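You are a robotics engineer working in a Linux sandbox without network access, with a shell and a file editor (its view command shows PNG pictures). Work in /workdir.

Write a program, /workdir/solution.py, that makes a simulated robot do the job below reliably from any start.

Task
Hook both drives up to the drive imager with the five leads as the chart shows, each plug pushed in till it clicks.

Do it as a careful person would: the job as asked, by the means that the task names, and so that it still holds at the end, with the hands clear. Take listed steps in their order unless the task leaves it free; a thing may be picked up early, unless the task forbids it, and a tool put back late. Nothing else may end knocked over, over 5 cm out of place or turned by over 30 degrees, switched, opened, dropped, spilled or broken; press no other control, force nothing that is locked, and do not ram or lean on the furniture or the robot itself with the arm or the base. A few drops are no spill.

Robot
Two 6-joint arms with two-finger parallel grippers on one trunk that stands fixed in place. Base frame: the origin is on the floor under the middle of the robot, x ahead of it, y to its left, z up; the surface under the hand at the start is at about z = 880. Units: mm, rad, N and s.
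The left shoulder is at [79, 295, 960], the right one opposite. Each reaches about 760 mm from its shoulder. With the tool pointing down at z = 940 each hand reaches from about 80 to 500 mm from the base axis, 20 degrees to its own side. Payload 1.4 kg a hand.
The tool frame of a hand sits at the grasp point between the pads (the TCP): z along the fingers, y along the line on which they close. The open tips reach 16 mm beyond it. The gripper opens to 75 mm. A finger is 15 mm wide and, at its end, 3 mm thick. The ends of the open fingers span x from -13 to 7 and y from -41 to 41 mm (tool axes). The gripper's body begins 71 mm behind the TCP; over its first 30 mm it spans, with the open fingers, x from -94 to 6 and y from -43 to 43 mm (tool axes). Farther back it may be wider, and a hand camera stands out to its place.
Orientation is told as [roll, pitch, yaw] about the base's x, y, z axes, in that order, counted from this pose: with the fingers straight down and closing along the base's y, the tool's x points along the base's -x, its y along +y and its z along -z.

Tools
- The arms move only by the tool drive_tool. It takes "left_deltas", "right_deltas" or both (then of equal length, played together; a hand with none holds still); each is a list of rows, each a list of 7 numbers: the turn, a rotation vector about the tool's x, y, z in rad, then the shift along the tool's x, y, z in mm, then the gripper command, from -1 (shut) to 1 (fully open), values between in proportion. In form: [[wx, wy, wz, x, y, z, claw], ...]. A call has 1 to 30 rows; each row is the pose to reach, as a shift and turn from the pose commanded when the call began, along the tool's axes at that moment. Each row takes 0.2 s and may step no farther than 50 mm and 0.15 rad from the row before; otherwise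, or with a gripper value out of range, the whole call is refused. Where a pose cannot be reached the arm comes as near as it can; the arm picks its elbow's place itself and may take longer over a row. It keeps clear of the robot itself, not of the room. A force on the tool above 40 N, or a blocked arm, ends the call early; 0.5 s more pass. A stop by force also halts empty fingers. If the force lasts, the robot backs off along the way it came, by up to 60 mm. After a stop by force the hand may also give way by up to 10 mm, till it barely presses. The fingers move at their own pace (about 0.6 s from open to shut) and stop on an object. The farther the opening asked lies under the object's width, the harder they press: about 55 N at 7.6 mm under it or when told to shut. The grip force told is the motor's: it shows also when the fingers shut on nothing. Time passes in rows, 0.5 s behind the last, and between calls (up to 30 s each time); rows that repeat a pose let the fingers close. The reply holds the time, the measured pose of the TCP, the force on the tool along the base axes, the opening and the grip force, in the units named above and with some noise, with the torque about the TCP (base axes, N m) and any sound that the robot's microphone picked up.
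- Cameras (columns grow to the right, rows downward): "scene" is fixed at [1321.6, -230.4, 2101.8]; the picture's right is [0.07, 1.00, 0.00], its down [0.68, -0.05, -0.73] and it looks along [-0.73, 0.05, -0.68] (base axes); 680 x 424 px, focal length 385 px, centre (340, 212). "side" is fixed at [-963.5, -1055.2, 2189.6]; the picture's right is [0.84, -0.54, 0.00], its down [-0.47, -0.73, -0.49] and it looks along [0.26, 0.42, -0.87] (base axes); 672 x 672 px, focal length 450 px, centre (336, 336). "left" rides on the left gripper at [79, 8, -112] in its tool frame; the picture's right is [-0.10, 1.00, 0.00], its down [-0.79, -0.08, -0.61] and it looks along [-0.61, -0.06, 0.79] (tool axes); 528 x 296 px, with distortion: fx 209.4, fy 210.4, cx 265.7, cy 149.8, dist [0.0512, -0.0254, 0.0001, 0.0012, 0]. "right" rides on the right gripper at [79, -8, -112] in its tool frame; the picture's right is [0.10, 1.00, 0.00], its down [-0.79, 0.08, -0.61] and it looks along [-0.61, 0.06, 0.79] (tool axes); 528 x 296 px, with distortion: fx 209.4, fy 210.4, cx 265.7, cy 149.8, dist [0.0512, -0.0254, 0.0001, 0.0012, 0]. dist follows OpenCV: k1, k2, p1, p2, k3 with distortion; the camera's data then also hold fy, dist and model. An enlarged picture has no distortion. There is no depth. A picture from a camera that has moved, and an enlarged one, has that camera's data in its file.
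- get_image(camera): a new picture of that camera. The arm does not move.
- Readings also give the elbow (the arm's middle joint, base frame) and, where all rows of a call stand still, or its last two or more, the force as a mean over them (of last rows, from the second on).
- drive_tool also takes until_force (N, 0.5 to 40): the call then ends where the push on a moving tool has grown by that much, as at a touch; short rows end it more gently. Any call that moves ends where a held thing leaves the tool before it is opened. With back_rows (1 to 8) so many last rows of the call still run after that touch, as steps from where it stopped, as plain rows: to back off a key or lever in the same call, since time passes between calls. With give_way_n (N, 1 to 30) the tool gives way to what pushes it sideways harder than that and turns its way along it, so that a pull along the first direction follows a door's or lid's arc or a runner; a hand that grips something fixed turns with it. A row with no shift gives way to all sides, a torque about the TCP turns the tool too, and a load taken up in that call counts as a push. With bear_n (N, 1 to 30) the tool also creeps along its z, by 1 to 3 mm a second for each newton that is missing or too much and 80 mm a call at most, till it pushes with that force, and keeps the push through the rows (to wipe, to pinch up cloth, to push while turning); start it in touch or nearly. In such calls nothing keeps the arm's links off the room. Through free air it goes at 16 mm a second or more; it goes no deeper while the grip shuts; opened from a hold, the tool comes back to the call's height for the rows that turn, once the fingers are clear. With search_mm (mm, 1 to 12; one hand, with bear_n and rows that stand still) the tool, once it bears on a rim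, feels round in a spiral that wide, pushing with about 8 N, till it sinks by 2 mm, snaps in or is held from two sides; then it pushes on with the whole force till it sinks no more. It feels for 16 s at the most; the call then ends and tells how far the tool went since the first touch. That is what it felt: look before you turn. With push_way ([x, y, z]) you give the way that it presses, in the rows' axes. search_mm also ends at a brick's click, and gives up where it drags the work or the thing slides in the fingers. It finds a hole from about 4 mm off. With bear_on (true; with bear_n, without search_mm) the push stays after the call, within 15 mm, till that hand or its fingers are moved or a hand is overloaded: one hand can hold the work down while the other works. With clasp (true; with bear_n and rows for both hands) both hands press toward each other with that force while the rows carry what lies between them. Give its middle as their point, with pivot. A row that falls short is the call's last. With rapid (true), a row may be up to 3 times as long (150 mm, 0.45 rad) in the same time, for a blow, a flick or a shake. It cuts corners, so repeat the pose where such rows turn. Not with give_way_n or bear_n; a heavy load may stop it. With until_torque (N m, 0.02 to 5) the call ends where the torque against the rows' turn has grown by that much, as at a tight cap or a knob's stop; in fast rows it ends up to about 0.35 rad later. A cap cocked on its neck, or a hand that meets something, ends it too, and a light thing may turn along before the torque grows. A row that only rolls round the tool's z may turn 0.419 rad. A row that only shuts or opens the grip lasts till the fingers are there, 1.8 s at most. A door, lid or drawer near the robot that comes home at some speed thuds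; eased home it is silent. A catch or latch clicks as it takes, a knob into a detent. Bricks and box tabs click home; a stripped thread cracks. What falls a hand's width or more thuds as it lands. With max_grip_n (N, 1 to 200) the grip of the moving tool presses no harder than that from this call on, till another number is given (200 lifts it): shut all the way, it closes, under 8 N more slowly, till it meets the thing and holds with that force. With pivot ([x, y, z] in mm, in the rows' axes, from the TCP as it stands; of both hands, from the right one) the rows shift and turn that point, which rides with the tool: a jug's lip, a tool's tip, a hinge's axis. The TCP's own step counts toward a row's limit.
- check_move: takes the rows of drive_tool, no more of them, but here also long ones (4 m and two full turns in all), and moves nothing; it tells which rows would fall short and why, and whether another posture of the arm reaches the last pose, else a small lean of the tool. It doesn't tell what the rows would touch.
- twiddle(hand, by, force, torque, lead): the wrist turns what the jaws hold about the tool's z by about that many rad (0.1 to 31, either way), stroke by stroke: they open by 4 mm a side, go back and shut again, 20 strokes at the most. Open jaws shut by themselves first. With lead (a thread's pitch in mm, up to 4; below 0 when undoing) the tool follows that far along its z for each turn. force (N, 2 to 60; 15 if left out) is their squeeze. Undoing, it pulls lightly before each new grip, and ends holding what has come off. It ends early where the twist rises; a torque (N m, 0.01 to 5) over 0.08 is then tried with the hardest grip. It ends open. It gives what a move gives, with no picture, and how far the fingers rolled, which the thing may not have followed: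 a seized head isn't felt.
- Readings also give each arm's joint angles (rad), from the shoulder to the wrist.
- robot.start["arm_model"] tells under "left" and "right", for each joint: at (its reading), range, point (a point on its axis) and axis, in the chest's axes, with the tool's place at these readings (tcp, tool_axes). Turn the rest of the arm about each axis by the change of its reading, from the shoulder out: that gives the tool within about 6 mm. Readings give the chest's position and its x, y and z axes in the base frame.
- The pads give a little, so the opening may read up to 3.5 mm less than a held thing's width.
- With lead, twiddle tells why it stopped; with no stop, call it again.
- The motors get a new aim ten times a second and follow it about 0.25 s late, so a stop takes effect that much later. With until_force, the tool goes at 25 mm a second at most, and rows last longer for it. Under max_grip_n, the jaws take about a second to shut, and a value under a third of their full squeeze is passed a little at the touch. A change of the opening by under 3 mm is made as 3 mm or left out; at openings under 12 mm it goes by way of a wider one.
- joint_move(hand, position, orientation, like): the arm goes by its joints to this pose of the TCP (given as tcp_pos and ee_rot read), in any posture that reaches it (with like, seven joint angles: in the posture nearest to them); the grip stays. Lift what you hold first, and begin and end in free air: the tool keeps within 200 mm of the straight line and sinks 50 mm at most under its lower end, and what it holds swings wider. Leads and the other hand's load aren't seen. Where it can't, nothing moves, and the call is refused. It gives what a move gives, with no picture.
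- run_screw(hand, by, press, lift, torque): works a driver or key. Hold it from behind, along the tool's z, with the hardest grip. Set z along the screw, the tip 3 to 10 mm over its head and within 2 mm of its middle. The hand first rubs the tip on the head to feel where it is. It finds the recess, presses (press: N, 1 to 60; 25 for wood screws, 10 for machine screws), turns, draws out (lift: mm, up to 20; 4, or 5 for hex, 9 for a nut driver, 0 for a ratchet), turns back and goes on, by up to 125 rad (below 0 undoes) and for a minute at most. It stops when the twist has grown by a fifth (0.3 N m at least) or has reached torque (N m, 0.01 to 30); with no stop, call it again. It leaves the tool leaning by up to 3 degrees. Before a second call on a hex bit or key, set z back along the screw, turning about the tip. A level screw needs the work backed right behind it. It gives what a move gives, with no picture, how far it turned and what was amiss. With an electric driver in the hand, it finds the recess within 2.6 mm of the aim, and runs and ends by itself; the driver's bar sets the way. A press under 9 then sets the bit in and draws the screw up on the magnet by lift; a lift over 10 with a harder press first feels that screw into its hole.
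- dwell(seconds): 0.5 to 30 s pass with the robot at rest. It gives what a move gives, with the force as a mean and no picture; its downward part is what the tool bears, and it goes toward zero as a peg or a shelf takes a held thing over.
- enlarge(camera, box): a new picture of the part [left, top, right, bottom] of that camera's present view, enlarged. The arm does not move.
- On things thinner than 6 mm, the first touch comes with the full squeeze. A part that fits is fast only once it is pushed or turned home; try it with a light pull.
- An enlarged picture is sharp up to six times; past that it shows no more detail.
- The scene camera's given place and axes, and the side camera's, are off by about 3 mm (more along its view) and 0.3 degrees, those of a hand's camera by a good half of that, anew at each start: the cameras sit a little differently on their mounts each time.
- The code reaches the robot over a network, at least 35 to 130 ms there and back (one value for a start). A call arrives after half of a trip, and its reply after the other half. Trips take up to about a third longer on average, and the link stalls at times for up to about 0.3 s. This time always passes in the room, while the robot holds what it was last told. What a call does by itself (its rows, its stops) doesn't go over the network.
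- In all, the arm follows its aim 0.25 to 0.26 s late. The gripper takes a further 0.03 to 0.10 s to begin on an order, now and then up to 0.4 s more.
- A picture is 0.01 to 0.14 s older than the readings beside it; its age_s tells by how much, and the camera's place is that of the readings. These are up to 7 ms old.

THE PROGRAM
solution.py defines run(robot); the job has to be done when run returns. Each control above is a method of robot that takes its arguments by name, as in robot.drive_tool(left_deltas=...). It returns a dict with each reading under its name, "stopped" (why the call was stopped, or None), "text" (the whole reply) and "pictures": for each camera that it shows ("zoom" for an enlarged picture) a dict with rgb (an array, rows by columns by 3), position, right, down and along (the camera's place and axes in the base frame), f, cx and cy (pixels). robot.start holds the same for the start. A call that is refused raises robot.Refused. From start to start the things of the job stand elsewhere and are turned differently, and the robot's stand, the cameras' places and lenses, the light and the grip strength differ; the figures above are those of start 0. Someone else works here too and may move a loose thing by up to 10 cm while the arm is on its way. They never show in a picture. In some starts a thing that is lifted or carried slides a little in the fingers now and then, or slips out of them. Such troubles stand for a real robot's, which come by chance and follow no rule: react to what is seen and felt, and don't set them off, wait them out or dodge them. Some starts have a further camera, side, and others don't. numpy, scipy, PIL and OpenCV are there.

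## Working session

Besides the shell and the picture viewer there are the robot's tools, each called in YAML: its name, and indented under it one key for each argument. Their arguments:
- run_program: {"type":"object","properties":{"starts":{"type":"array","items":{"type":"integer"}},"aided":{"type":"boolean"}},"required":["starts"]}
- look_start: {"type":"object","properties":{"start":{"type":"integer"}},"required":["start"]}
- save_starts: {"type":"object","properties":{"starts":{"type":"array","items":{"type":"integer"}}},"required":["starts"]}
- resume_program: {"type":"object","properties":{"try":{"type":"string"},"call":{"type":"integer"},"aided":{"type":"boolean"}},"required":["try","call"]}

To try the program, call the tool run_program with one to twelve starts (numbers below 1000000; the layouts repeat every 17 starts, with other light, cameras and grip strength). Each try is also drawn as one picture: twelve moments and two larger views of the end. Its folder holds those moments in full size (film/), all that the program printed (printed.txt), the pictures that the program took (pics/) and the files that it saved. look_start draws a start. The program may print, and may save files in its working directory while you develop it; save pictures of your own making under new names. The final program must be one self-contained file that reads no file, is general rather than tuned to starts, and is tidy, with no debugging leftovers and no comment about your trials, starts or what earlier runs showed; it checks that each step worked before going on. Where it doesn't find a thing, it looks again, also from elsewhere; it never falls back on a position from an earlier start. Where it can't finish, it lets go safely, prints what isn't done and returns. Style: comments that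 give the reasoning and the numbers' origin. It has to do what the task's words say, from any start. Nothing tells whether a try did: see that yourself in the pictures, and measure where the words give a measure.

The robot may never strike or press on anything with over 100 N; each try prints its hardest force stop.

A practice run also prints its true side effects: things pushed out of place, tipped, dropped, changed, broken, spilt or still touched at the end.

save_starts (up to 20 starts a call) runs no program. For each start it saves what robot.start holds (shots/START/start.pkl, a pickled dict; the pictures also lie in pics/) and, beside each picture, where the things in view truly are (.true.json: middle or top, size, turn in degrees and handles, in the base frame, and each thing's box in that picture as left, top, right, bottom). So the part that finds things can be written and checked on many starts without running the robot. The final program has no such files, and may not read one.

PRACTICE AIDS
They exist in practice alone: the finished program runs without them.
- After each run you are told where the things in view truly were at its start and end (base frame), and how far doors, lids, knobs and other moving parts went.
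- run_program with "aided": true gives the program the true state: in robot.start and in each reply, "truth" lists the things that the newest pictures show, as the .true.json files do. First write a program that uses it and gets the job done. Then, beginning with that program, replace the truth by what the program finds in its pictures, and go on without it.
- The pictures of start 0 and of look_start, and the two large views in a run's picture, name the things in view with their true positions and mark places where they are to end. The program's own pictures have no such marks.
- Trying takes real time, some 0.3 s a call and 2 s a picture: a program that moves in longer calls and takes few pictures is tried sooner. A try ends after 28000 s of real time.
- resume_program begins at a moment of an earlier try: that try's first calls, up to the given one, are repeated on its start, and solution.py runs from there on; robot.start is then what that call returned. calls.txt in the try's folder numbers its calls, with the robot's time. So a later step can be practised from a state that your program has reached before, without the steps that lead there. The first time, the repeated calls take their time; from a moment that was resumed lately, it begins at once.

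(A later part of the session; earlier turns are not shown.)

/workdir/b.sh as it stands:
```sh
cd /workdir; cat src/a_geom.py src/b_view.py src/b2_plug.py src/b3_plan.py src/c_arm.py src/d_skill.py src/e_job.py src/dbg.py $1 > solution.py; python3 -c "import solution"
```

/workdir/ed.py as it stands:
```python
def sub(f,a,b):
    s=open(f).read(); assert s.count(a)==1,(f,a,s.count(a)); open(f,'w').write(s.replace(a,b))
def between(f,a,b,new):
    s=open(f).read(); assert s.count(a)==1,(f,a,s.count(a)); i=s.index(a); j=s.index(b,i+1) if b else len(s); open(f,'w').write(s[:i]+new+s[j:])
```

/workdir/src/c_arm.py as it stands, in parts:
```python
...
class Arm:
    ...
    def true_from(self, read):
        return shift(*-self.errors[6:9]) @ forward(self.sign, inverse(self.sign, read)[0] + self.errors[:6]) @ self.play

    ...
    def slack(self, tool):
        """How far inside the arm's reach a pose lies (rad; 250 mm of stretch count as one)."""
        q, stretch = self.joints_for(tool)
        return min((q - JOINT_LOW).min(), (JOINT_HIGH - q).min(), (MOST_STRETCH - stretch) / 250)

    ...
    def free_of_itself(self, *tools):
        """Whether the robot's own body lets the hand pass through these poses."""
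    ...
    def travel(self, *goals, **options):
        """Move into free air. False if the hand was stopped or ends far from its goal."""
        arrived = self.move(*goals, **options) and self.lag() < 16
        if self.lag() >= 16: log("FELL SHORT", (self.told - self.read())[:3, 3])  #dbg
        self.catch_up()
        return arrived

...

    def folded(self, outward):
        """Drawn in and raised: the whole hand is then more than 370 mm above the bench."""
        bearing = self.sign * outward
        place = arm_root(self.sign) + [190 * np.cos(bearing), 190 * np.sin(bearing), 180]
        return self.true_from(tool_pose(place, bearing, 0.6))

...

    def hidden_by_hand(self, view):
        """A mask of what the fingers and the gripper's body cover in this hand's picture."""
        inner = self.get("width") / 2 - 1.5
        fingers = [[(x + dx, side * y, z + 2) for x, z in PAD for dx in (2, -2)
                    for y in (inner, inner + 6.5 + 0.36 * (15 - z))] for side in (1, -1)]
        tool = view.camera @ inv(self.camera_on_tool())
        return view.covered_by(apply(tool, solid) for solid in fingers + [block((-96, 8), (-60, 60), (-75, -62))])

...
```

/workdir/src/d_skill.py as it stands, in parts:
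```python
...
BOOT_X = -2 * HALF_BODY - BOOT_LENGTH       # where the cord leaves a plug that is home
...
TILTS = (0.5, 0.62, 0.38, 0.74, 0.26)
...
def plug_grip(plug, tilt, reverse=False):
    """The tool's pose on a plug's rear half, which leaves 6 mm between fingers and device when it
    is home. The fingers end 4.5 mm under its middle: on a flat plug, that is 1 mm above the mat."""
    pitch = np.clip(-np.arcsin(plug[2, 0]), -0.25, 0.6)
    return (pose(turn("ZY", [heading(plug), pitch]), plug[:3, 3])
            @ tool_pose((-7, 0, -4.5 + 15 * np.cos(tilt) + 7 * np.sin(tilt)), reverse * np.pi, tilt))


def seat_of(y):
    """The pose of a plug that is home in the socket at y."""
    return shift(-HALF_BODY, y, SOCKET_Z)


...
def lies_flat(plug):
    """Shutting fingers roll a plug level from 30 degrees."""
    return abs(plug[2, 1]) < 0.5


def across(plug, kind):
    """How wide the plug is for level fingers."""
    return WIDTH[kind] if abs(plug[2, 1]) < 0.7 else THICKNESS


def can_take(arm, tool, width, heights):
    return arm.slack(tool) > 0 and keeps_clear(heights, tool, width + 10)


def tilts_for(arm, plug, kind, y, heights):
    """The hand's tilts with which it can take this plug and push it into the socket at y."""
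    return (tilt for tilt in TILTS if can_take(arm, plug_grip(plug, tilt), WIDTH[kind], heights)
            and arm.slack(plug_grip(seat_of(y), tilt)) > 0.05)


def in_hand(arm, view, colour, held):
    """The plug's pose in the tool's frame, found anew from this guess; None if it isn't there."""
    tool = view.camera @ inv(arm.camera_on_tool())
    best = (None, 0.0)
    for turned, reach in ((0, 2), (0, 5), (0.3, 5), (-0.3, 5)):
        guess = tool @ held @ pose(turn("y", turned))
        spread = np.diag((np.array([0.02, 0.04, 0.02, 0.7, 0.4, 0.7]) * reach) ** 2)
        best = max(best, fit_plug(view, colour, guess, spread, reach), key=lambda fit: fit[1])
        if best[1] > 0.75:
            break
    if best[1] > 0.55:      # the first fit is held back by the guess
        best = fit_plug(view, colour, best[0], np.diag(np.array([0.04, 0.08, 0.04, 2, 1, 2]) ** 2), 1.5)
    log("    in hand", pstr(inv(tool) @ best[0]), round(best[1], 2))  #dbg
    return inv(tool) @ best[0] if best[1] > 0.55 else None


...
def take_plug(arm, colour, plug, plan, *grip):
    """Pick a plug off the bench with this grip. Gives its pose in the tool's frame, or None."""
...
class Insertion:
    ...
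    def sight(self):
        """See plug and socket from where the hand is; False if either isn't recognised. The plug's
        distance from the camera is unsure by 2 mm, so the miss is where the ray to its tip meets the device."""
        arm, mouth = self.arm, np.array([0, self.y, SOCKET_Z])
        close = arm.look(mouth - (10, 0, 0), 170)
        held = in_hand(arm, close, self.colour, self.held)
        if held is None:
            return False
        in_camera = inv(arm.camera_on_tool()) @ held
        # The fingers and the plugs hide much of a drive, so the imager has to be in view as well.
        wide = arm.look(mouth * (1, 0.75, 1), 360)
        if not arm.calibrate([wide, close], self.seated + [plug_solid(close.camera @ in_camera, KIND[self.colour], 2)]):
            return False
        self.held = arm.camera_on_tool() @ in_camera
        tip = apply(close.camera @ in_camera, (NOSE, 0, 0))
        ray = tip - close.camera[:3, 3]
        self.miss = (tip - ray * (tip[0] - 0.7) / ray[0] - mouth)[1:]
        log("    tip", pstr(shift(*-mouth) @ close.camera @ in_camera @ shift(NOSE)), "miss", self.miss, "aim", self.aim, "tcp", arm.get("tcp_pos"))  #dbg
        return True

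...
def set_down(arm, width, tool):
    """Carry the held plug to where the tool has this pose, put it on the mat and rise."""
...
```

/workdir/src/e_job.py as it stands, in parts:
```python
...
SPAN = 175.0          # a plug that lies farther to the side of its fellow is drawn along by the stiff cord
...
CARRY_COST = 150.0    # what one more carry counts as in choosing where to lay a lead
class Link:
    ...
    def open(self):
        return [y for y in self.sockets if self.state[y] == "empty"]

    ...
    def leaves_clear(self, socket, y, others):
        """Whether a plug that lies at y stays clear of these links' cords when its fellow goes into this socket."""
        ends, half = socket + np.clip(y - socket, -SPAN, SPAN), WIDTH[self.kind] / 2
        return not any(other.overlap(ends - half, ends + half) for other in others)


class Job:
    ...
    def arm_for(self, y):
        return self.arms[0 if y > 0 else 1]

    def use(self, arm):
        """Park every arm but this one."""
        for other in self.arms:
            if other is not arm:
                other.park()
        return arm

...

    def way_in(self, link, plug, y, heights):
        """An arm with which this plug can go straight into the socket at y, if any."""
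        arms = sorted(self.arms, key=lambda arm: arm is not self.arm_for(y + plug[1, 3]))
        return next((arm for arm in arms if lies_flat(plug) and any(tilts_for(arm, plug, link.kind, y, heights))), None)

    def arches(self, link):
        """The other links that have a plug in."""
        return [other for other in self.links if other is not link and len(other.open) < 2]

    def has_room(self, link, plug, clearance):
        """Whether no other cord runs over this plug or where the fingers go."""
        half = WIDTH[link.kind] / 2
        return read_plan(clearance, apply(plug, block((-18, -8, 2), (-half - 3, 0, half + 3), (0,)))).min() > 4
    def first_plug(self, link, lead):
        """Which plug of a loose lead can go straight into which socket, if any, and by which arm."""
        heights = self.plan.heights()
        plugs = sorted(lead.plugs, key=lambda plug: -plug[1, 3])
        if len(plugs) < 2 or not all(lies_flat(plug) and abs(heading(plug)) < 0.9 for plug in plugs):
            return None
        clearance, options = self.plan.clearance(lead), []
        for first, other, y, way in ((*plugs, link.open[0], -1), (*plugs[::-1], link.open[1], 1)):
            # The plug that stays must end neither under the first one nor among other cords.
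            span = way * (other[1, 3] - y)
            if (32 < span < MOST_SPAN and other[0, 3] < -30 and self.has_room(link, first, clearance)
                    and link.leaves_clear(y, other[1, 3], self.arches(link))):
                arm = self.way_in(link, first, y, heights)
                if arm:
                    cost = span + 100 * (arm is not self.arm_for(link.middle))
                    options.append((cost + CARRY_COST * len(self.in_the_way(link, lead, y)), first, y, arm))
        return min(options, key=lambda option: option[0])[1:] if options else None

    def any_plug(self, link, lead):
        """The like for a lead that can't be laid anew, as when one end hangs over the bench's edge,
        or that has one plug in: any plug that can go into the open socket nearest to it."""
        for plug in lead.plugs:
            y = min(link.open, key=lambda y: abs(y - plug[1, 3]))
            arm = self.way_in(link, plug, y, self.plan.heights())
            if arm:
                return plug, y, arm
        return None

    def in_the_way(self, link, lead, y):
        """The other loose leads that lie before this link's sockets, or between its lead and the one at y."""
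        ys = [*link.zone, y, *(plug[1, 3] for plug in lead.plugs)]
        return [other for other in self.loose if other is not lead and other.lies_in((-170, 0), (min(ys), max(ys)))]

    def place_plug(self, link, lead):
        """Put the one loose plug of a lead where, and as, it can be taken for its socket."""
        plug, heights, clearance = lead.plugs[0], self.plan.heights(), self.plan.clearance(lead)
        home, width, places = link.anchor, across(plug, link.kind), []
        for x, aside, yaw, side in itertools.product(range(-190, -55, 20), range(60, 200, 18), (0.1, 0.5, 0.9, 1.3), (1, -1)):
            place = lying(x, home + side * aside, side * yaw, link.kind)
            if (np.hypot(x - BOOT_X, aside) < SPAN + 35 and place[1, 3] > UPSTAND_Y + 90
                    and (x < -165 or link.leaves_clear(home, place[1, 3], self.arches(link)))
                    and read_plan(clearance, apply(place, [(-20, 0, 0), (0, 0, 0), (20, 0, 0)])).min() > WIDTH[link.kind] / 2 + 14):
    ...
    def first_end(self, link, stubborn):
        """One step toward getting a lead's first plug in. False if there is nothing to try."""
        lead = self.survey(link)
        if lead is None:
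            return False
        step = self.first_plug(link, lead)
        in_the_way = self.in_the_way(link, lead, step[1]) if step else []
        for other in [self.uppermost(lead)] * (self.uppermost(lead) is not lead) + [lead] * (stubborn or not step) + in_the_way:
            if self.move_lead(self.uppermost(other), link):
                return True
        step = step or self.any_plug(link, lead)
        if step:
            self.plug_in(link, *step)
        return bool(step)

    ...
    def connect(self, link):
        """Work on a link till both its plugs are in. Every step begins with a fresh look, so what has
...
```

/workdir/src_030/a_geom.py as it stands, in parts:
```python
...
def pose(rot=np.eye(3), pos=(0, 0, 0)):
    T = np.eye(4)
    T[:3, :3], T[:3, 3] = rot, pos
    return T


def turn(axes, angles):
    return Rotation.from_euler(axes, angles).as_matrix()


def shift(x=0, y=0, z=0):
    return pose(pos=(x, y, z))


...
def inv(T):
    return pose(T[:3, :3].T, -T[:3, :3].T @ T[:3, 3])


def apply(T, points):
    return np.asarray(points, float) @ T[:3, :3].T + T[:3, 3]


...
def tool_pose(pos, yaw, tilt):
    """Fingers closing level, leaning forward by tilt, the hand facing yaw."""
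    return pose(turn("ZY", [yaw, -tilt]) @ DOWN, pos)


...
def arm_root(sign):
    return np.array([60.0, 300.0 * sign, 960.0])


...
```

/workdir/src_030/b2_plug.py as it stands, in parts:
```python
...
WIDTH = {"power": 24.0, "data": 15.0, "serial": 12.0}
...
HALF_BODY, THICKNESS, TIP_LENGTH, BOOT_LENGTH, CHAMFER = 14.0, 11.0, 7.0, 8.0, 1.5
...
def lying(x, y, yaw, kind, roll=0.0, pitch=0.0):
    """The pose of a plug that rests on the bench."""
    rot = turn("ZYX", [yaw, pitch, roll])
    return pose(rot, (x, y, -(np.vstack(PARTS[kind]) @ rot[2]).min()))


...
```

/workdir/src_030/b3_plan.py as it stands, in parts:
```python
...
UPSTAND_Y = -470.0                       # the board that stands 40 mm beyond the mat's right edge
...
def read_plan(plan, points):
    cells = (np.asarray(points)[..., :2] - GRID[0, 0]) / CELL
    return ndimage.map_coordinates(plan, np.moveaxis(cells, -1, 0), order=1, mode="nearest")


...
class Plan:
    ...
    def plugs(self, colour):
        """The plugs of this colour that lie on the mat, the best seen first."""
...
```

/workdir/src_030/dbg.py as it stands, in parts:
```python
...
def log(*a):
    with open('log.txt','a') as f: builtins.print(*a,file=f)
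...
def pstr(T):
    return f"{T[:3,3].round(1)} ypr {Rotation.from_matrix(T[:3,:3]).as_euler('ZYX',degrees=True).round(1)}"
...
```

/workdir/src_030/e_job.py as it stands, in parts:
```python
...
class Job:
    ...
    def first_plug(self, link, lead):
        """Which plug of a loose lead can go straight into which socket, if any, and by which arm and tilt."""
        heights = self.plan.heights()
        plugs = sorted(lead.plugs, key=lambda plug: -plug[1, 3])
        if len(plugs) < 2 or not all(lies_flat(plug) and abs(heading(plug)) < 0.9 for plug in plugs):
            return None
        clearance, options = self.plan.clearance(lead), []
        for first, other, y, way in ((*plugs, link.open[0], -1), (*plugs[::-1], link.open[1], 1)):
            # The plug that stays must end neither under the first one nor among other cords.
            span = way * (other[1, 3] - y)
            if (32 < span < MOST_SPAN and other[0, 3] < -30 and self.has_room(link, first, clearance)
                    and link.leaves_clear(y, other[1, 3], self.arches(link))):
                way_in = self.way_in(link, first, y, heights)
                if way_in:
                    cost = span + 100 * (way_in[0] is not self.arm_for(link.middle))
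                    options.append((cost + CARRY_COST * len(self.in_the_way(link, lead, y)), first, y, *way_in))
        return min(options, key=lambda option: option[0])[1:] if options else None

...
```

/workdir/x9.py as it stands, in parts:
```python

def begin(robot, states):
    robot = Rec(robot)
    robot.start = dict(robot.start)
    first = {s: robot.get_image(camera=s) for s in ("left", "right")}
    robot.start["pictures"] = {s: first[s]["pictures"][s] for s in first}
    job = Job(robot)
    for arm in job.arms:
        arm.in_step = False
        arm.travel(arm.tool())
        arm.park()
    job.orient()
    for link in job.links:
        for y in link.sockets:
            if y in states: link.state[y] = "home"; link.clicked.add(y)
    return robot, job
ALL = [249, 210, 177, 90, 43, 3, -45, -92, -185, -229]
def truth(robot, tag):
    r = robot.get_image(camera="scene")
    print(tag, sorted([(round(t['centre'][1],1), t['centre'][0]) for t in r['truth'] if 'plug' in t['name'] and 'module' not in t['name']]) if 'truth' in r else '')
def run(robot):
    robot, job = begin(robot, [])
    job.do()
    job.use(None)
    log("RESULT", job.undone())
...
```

```bash
cd /workdir && python3 - <<'E'
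from ed import *
f='src/c_arm.py'
between(f,'    def folded(self','    def hidden_by_hand','''    def folded(self, outward, reach=190, height=180):
        """Drawn in and raised: the whole hand is then more than 370 mm above the bench."""
        bearing = self.sign * outward
        place = arm_root(self.sign) + [reach * np.cos(bearing), reach * np.sin(bearing), height]
        return self.true_from(tool_pose(place, bearing, 0.6))

    def park(self):
        """Fold the arm first and only then swing it, so that it passes over what stands by. From close
        by the trunk, which bars that way, it first has to reach out."""
        if np.linalg.norm((self.true_from(self.told) - self.folded(0.4))[:3, 3]) > 20:
            x, y, _ = self.told[:3, 3] - arm_root(self.sign)
            outward = max(0.0, self.sign * np.arctan2(y, x))
            if not self.travel(self.folded(outward), self.folded(0.4), opening=75, hold=0):
                self.travel(self.folded(0, 360, 40), self.folded(0), self.folded(0.4), hold=0)

''')
f='src/d_skill.py'
between(f,'def tilts_for(','def in_hand','')
f='src/e_job.py'
between(f,'    def way_in(self','    def arches','''    def way_in(self, link, plug, y, heights):
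        """An arm and a tilt with which this plug can go straight into the socket at y, if any. Only
        in the bench's front half may the robot's own body be in the way."""
        arms = sorted(self.arms, key=lambda arm: arm is not self.arm_for(y + plug[1, 3]))
        for arm, tilt in itertools.product(arms, TILTS) if lies_flat(plug) else ():
            tool = plug_grip(plug, tilt)
            if (can_take(arm, tool, WIDTH[link.kind], heights) and arm.slack(plug_grip(seat_of(y), tilt)) > 0.05
                    and (plug[0, 3] > -125 or self.use(arm).free_of_itself(shift(z=100) @ tool, tool))):
                return arm, tilt
        return None

''')
sub(f,"and by which arm.","and by which arm and tilt.")
between(f,'                arm = self.way_in(link, first, y, heights)','        return min(options, key=lambda option: option[0])[1:]','''                way_in = self.way_in(link, first, y, heights)
                if way_in:
                    cost = span + 100 * (way_in[0] is not self.arm_for(link.middle))
                    options.append((cost + CARRY_COST * len(self.in_the_way(link, lead, y)), first, y, *way_in))
''')
between(f,'    def any_plug(self','    def in_the_way','''    def any_plug(self, link, lead):
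        """The like for a lead that has one plug in, or can't be laid anew: any plug that can go into
        the open socket nearest to it."""
        for plug in lead.plugs:
            y = min(link.open, key=lambda y: abs(y - plug[1, 3]))
            way_in = self.way_in(link, plug, y, self.plan.heights())
            if way_in:
                return plug, y, *way_in
        return None

''')
between(f,'    def place_plug(self','        if held is None:','''    def move_plug(self, link, lead, places):
        """Put a lead's one loose plug down at the first of these places that is free and in reach."""
        plug, heights, clearance = lead.plugs[0], self.plan.heights(), self.plan.clearance(lead)
        width = across(plug, link.kind)
        grips = [(arm, tilt, reverse) for reverse in (False, True) for tilt in (0.3, 0.55, 0.0) for arm in self.arms
                 if can_take(arm, plug_grip(plug, tilt, reverse), width, heights)]
        for place in places:
            room = read_plan(clearance, apply(place, [(-20, 0, 0), (0, 0, 0), (20, 0, 0)])).min()
            if room < WIDTH[link.kind] / 2 + 14 or place[1, 3] < UPSTAND_Y + 90:
                continue
            for (arm, *grip), roll in itertools.product(grips, (0,) if width != THICKNESS else (1, -1)):
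                # A plug on its side is rolled by 55 degrees, past where it topples, and let go 14 mm up.
                tool = shift(z=14 * abs(roll)) @ place @ pose(turn("x", 0.96 * roll)) @ inv(place) @ plug_grip(place, *grip)
                if not can_take(arm, tool, width, heights):
                    continue
                if not self.use(arm).free_of_itself(shift(z=100) @ plug_grip(plug, *grip), plug_grip(plug, *grip)):
                    grips = [other for other in grips if other != (arm, *grip)]
                elif arm.free_of_itself(shift(z=70) @ tool, tool):
                    log("PLACE", link.colour, pstr(plug), "to", pstr(place), arm.side, grip, roll)  #dbg
                    link.misses += 1
                    if take_plug(arm, link.colour, plug, self.plan, *grip) is not None:
                        set_down(arm, width, tool)
                        self.avoid.append(place[:2, 3])
                    return True
            if not grips:
                break
        log("NO PLACE", pstr(plug), len(grips))  #dbg
        return False

    def place_plug(self, link, lead):
        """Put a lead's second plug where, and as, it can be taken for its socket."""
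        plug, heights, home, places = lead.plugs[0], self.plan.heights(), link.anchor, []
        for x, aside, yaw, side in itertools.product(range(-190, -55, 20), range(60, 200, 18), (0.1, 0.5, 0.9, 1.3), (1, -1)):
            place = lying(x, home + side * aside, side * yaw, link.kind)
            if np.hypot(x - BOOT_X, aside) < SPAN + 35 and (x < -165 or link.leaves_clear(home, place[1, 3], self.arches(link))):
                # It stays best where its cord would leave it: 105 mm out, a span aside, turned outward.
                strain = 0.5 * abs(x + 105) + abs(aside - SPAN) + 60 * abs(yaw - 0.9)
                tried = sum(np.linalg.norm(place[:2, 3] - spot) < 25 for spot in self.avoid)
                places.append((strain + 0.3 * np.linalg.norm((place - plug)[:2, 3]) + 60 * tried, place))
        places.sort(key=lambda place: place[0])
        return self.move_plug(link, lead, (place for _, place in places if self.way_in(link, place, link.open[0], heights)))

    def haul_in(self, link, lead):
        """Draw a lead that hangs over the front edge onto the bench by its other plug. That takes
        more than its length, so the way is aslant, toward the bench's middle if it can be."""
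        y = lead.middle[1]
        return self.move_plug(link, lead, [lying(x, y + side * aside, side, link.kind) for side in np.copysign(1, [-y, y])
                                           for aside in (350, 380, 320, 290) for x in (-70, -100)])

    def plug_in(self, link, plug, y, arm, tilt):
        """Take this plug and push it into the socket at y; if it doesn't go in, put it back."""
        log("PLUG", link.colour, pstr(plug), "to", y, arm.side, "tilt", tilt)  #dbg
        link.misses += 1
        held = take_plug(self.use(arm), link.colour, plug, self.plan, tilt)
''')
sub(f,'''        step = step or self.any_plug(link, lead)
''','''        if len(lead.plugs) == 1 and lead.middle[0] < -150 and self.haul_in(link, lead):
            return True
        step = step or self.any_plug(link, lead)
''')
E
cat > x7.py <<'E'
def run(robot):
    global TIME_LIMIT
    TIME_LIMIT = 620
    robot, job = begin(robot, [])
    for k in (0, 1): job.connect(job.links[k])
    job.use(None)
    log("RESULT", [l.state for l in job.links])
E
cat x6.py x7.py > x9.py; sh b.sh x9.py
```

```text
(no output)
```

resume_program:
  try: "030_start43"
  call: 106

```text
start 43: the program ran to its end; ended at 357 s after 122 calls; force stops 0; side effects: none; picture: runs/038_start43/film.png
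truly, at the start (base frame, mm): red data lead middle [260.0, -65.0, 743.0]; red data plug middle [355.0, -46.0, 745.0], turned -96.0 degrees; red data plug middle [350.0, -101.0, 745.0], turned -95.0 degrees; yellow power lead middle [386.0, 374.0, 743.0]; yellow power plug middle [470.0, 421.0, 745.0], turned -78.0 degrees; yellow power plug middle [482.0, 367.0, 745.0], turned -78.0 degrees; green serial lead middle [341.0, 2.0, 743.0]; green serial plug middle [430.0, 31.0, 745.0], turned -84.0 degrees; green serial plug middle [436.0, -24.0, 745.0], turned -84.0 degrees; yellow power lead middle [409.0, -343.0, 743.0]; yellow power plug middle [501.0, -313.0, 745.0], turned -89.0 degrees; yellow power plug middle [502.0, -369.0, 745.0], turned -89.0 degrees; blue data lead middle [322.0, 135.0, 743.0]; blue data plug middle [418.0, 139.0, 745.0], turned -104.0 degrees; blue data plug middle [405.0, 85.0, 745.0], turned -104.0 degrees
truly, at the end (base frame, mm): red data lead middle [209.0, 257.0, 623.0]; red data plug middle [270.0, 231.0, 749.0], turned -101.0 degrees; yellow power lead middle [386.0, 376.0, 743.0]; yellow power plug middle [470.0, 421.0, 745.0], turned -78.0 degrees; yellow power plug middle [482.0, 367.0, 745.0], turned -79.0 degrees; green serial lead middle [383.0, 108.0, 760.0]; green serial plug middle [466.0, 192.0, 776.0], turned -90.0 degrees; green serial plug middle [466.0, 18.0, 776.0], turned -90.0 degrees; yellow power lead middle [409.0, -343.0, 743.0]; yellow power plug middle [501.0, -313.0, 745.0], turned -89.0 degrees; yellow power plug middle [502.0, -369.0, 745.0], turned -89.0 degrees; blue data lead middle [310.0, -247.0, 743.0]; blue data plug middle [393.0, -212.0, 745.0], turned -89.0 degrees; blue data plug middle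 [411.0, -268.0, 745.0], turned -87.0 degrees; plug-in power module middle [320.0, 573.0, 763.0], turned -90.0 degrees
```

```bash
cd /workdir && ls && wc -l src/*.py && cat b.sh && tail -40 runs/038_start43/log.txt | cut -c1-200
```

```text
b.sh
ba.py
ba0.pkl
ba1.pkl
ba2.py
cal.py
cs.py
dev.py
disp.py
drift.py
ed.py
gv.py
lay.py
lg.sh
lg2.sh
lg3.sh
lib.py
mkreplay.py
mont.py
pic.py
pics
ps.py
rp.py
rp2.py
runs
sfm.pkl
sfm.py
shots
sol_024.py
sol_028.py
sol_030.py
sol_keep.py
solution.py
src
src_022
src_024
src_030
st.py
start0
t1.py
t2.py
t3.py
t4.py
t5.py
t6.py
t7.py
t8.py
v
x1.py
x2.py
x3.py
x4.py
x5.py
x6.py
x7.py
x8.py
x9.py
x_base.py
   111 src/a_geom.py
   158 src/b2_plug.py
   174 src/b3_plan.py
   216 src/b_view.py
   299 src/c_arm.py
   443 src/d_skill.py
    68 src/dbg.py
   453 src/e_job.py
  1922 total
cd /workdir; cat src/a_geom.py src/b_view.py src/b2_plug.py src/b3_plan.py src/c_arm.py src/d_skill.py src/e_job.py src/dbg.py $1 > solution.py; python3 -c "import solution"
STOP stopped in row 5 (left hand): the arm was blocked; the commanded pose is now the measured one
   push 32 snap 7.1 [-1.9 -0.3 -5.2]
   push 18 None 8.6 [-1.9 -0.5 -0.5]
RESYNC [-6.15 -2.67 -3.4 ] False
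  cal fit 0.99 [-0.14  0.03  0.03 -0.44 -0.34  0.1 ]
  cal fit 0.78 [ 0.05  0.04 -0.01 -0.21  0.28 -0.16]
   in socket green 177.0 [0.1 0.1 0. ] ypr [-0.2 -1.2  0.8] 0.85
  cal fit 0.96 [-0.11  0.23  0.06  0.22  0.03  0.63]
74 seen green (-84,43,-44) [300] | red (-209,217,-11) [12] | yellow (3,352,10) [144]
PLUG green [-84.1  43.2   5.6] ypr [-44.6  -0.5  -2.7] to 3 left tilt 0.5
  cal fit 0.91 [ 0.38  0.05  0.17  0.14 -0.9  -1.54]
   hover [-85.1  42.7   6.8] ypr [-44.3  -0.   -0.6] 0.9583333333333334
    short 1.7 [0.33 0.27] F [-1.2  1.5  3.6]
    short 1.5 [0.13 0.08] F [-0.9  2.   4.7]
79    down left [-90.   47.7  20.3] [-44.2 -28.7  -0. ] cmd-read [-0.2  1.4 -6.9] dq [ -3  19   7 -25  -2  -3] F [-0.9  2.   4.7] M [-0.02  0.12 -0.03] w 22.4 0.0  
80    shut left [-89.2  46.2  20.4] [-44.3 -29.3  -0. ] cmd-read [-0.9  2.9 -7.1] dq [-4 19  2 -9  0 -4] F [-0.6  1.3  2.9] M [ 0.01  0.1  -0.02] w 11.0 58.8  
    in hand [ 0.2  0.9 15.1] ypr [-179.8  -29.1 -179.8] 0.72
  cal fit 0.93 [ 0.16 -0.09  0.23 -0.58 -1.23 -0.15]
  cal fit 0.99 [-0.1  -0.03  0.01  0.14 -0.29  0.17]
    tip [-14.4  -0.2   0. ] ypr [-0.4  0.4  0.3] miss [-0.97 -7.21] aim [0.  0.7] tcp [435.9   6.9 796.7]
    in hand [ 0.4  1.2 14.8] ypr [179.4 -28.7 178.9] 0.9
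  cal fit 0.93 [ 0.23 -0.31  0.08 -0.96 -1.43 -0.92]
  cal fit 0.99 [-0.04 -0.04  0.01  0.17 -0.11  0.13]
    tip [0.6 0.4 0.3] ypr [ 0.8 -0.3 -1.6] miss [0.37 0.22] aim [0.  0.7] tcp [452.3   8.2 797.4]
   push 18 None 2.8 [-3.9  0.3 -2.6]
   push 26 snap 8.1 [-0.7 -2.5 -0.9]
   push 18 None 7.8 [-1.  -3.6  1.8]
  PUSH OK
  cal fit 0.95 [ 0.1   0.24  0.11  0.87 -0.73 -0.73]
  cal fit 0.97 [-0.42  0.1  -0.4   0.53  0.96 -0.71]
105 seen blue (-67,-282,2) (-84,-226,0) [300, 300] | red (-208,216,-12) [24] | yellow (-7,408,11) (4,353,11) [300, 300] | yellow (25,-383,2) (23,-327,2) [300, 300]
  cal fit 0.88 [-0.08 -0.21 -0.34 -1.47  0.39 -1.37]
110 seen blue (-67,-282,2) (-84,-226,0) [300, 300] | red (-208,216,-12) [24] | yellow (-7,408,11) (4,353,11) [300, 300] | yellow (25,-383,2) (23,-327,2) [300, 300]
  cal fit 0.94 [-0.33 -0.17 -0.24  0.4   0.57 -0.08]
  cal fit 0.96 [-0.2   0.35  0.12  0.59  0.42  0.73]
120 seen blue (-67,-282,2) (-84,-226,0) [300, 300] | red (-209,218,-10 SIDE) [18] | yellow (-7,406,11) (4,351,11) [300, 300] | yellow (25,-383,2) (23,-327,2) [300, 300]
NO CARRY red [-209.47  218.64] 0
   check: left hand would fall short: row 2 (row 2: the arm would meet the robot's body; short by 36.0 mm and 0.0 rad; no clear posture reaches the last pose fr
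NO PLACE [-209.5  218.6    7.8] ypr [-10.4  -1.3  96.9] 1
RESULT [{177.0: 'home', 3: 'home'}, {210.0: 'empty', 43: 'empty'}, {249.0: 'empty', 90: 'empty'}, {-45: 'empty', -185.0: 'empty'}, {-92: 'empty', -229.0: 'empty'}]
```

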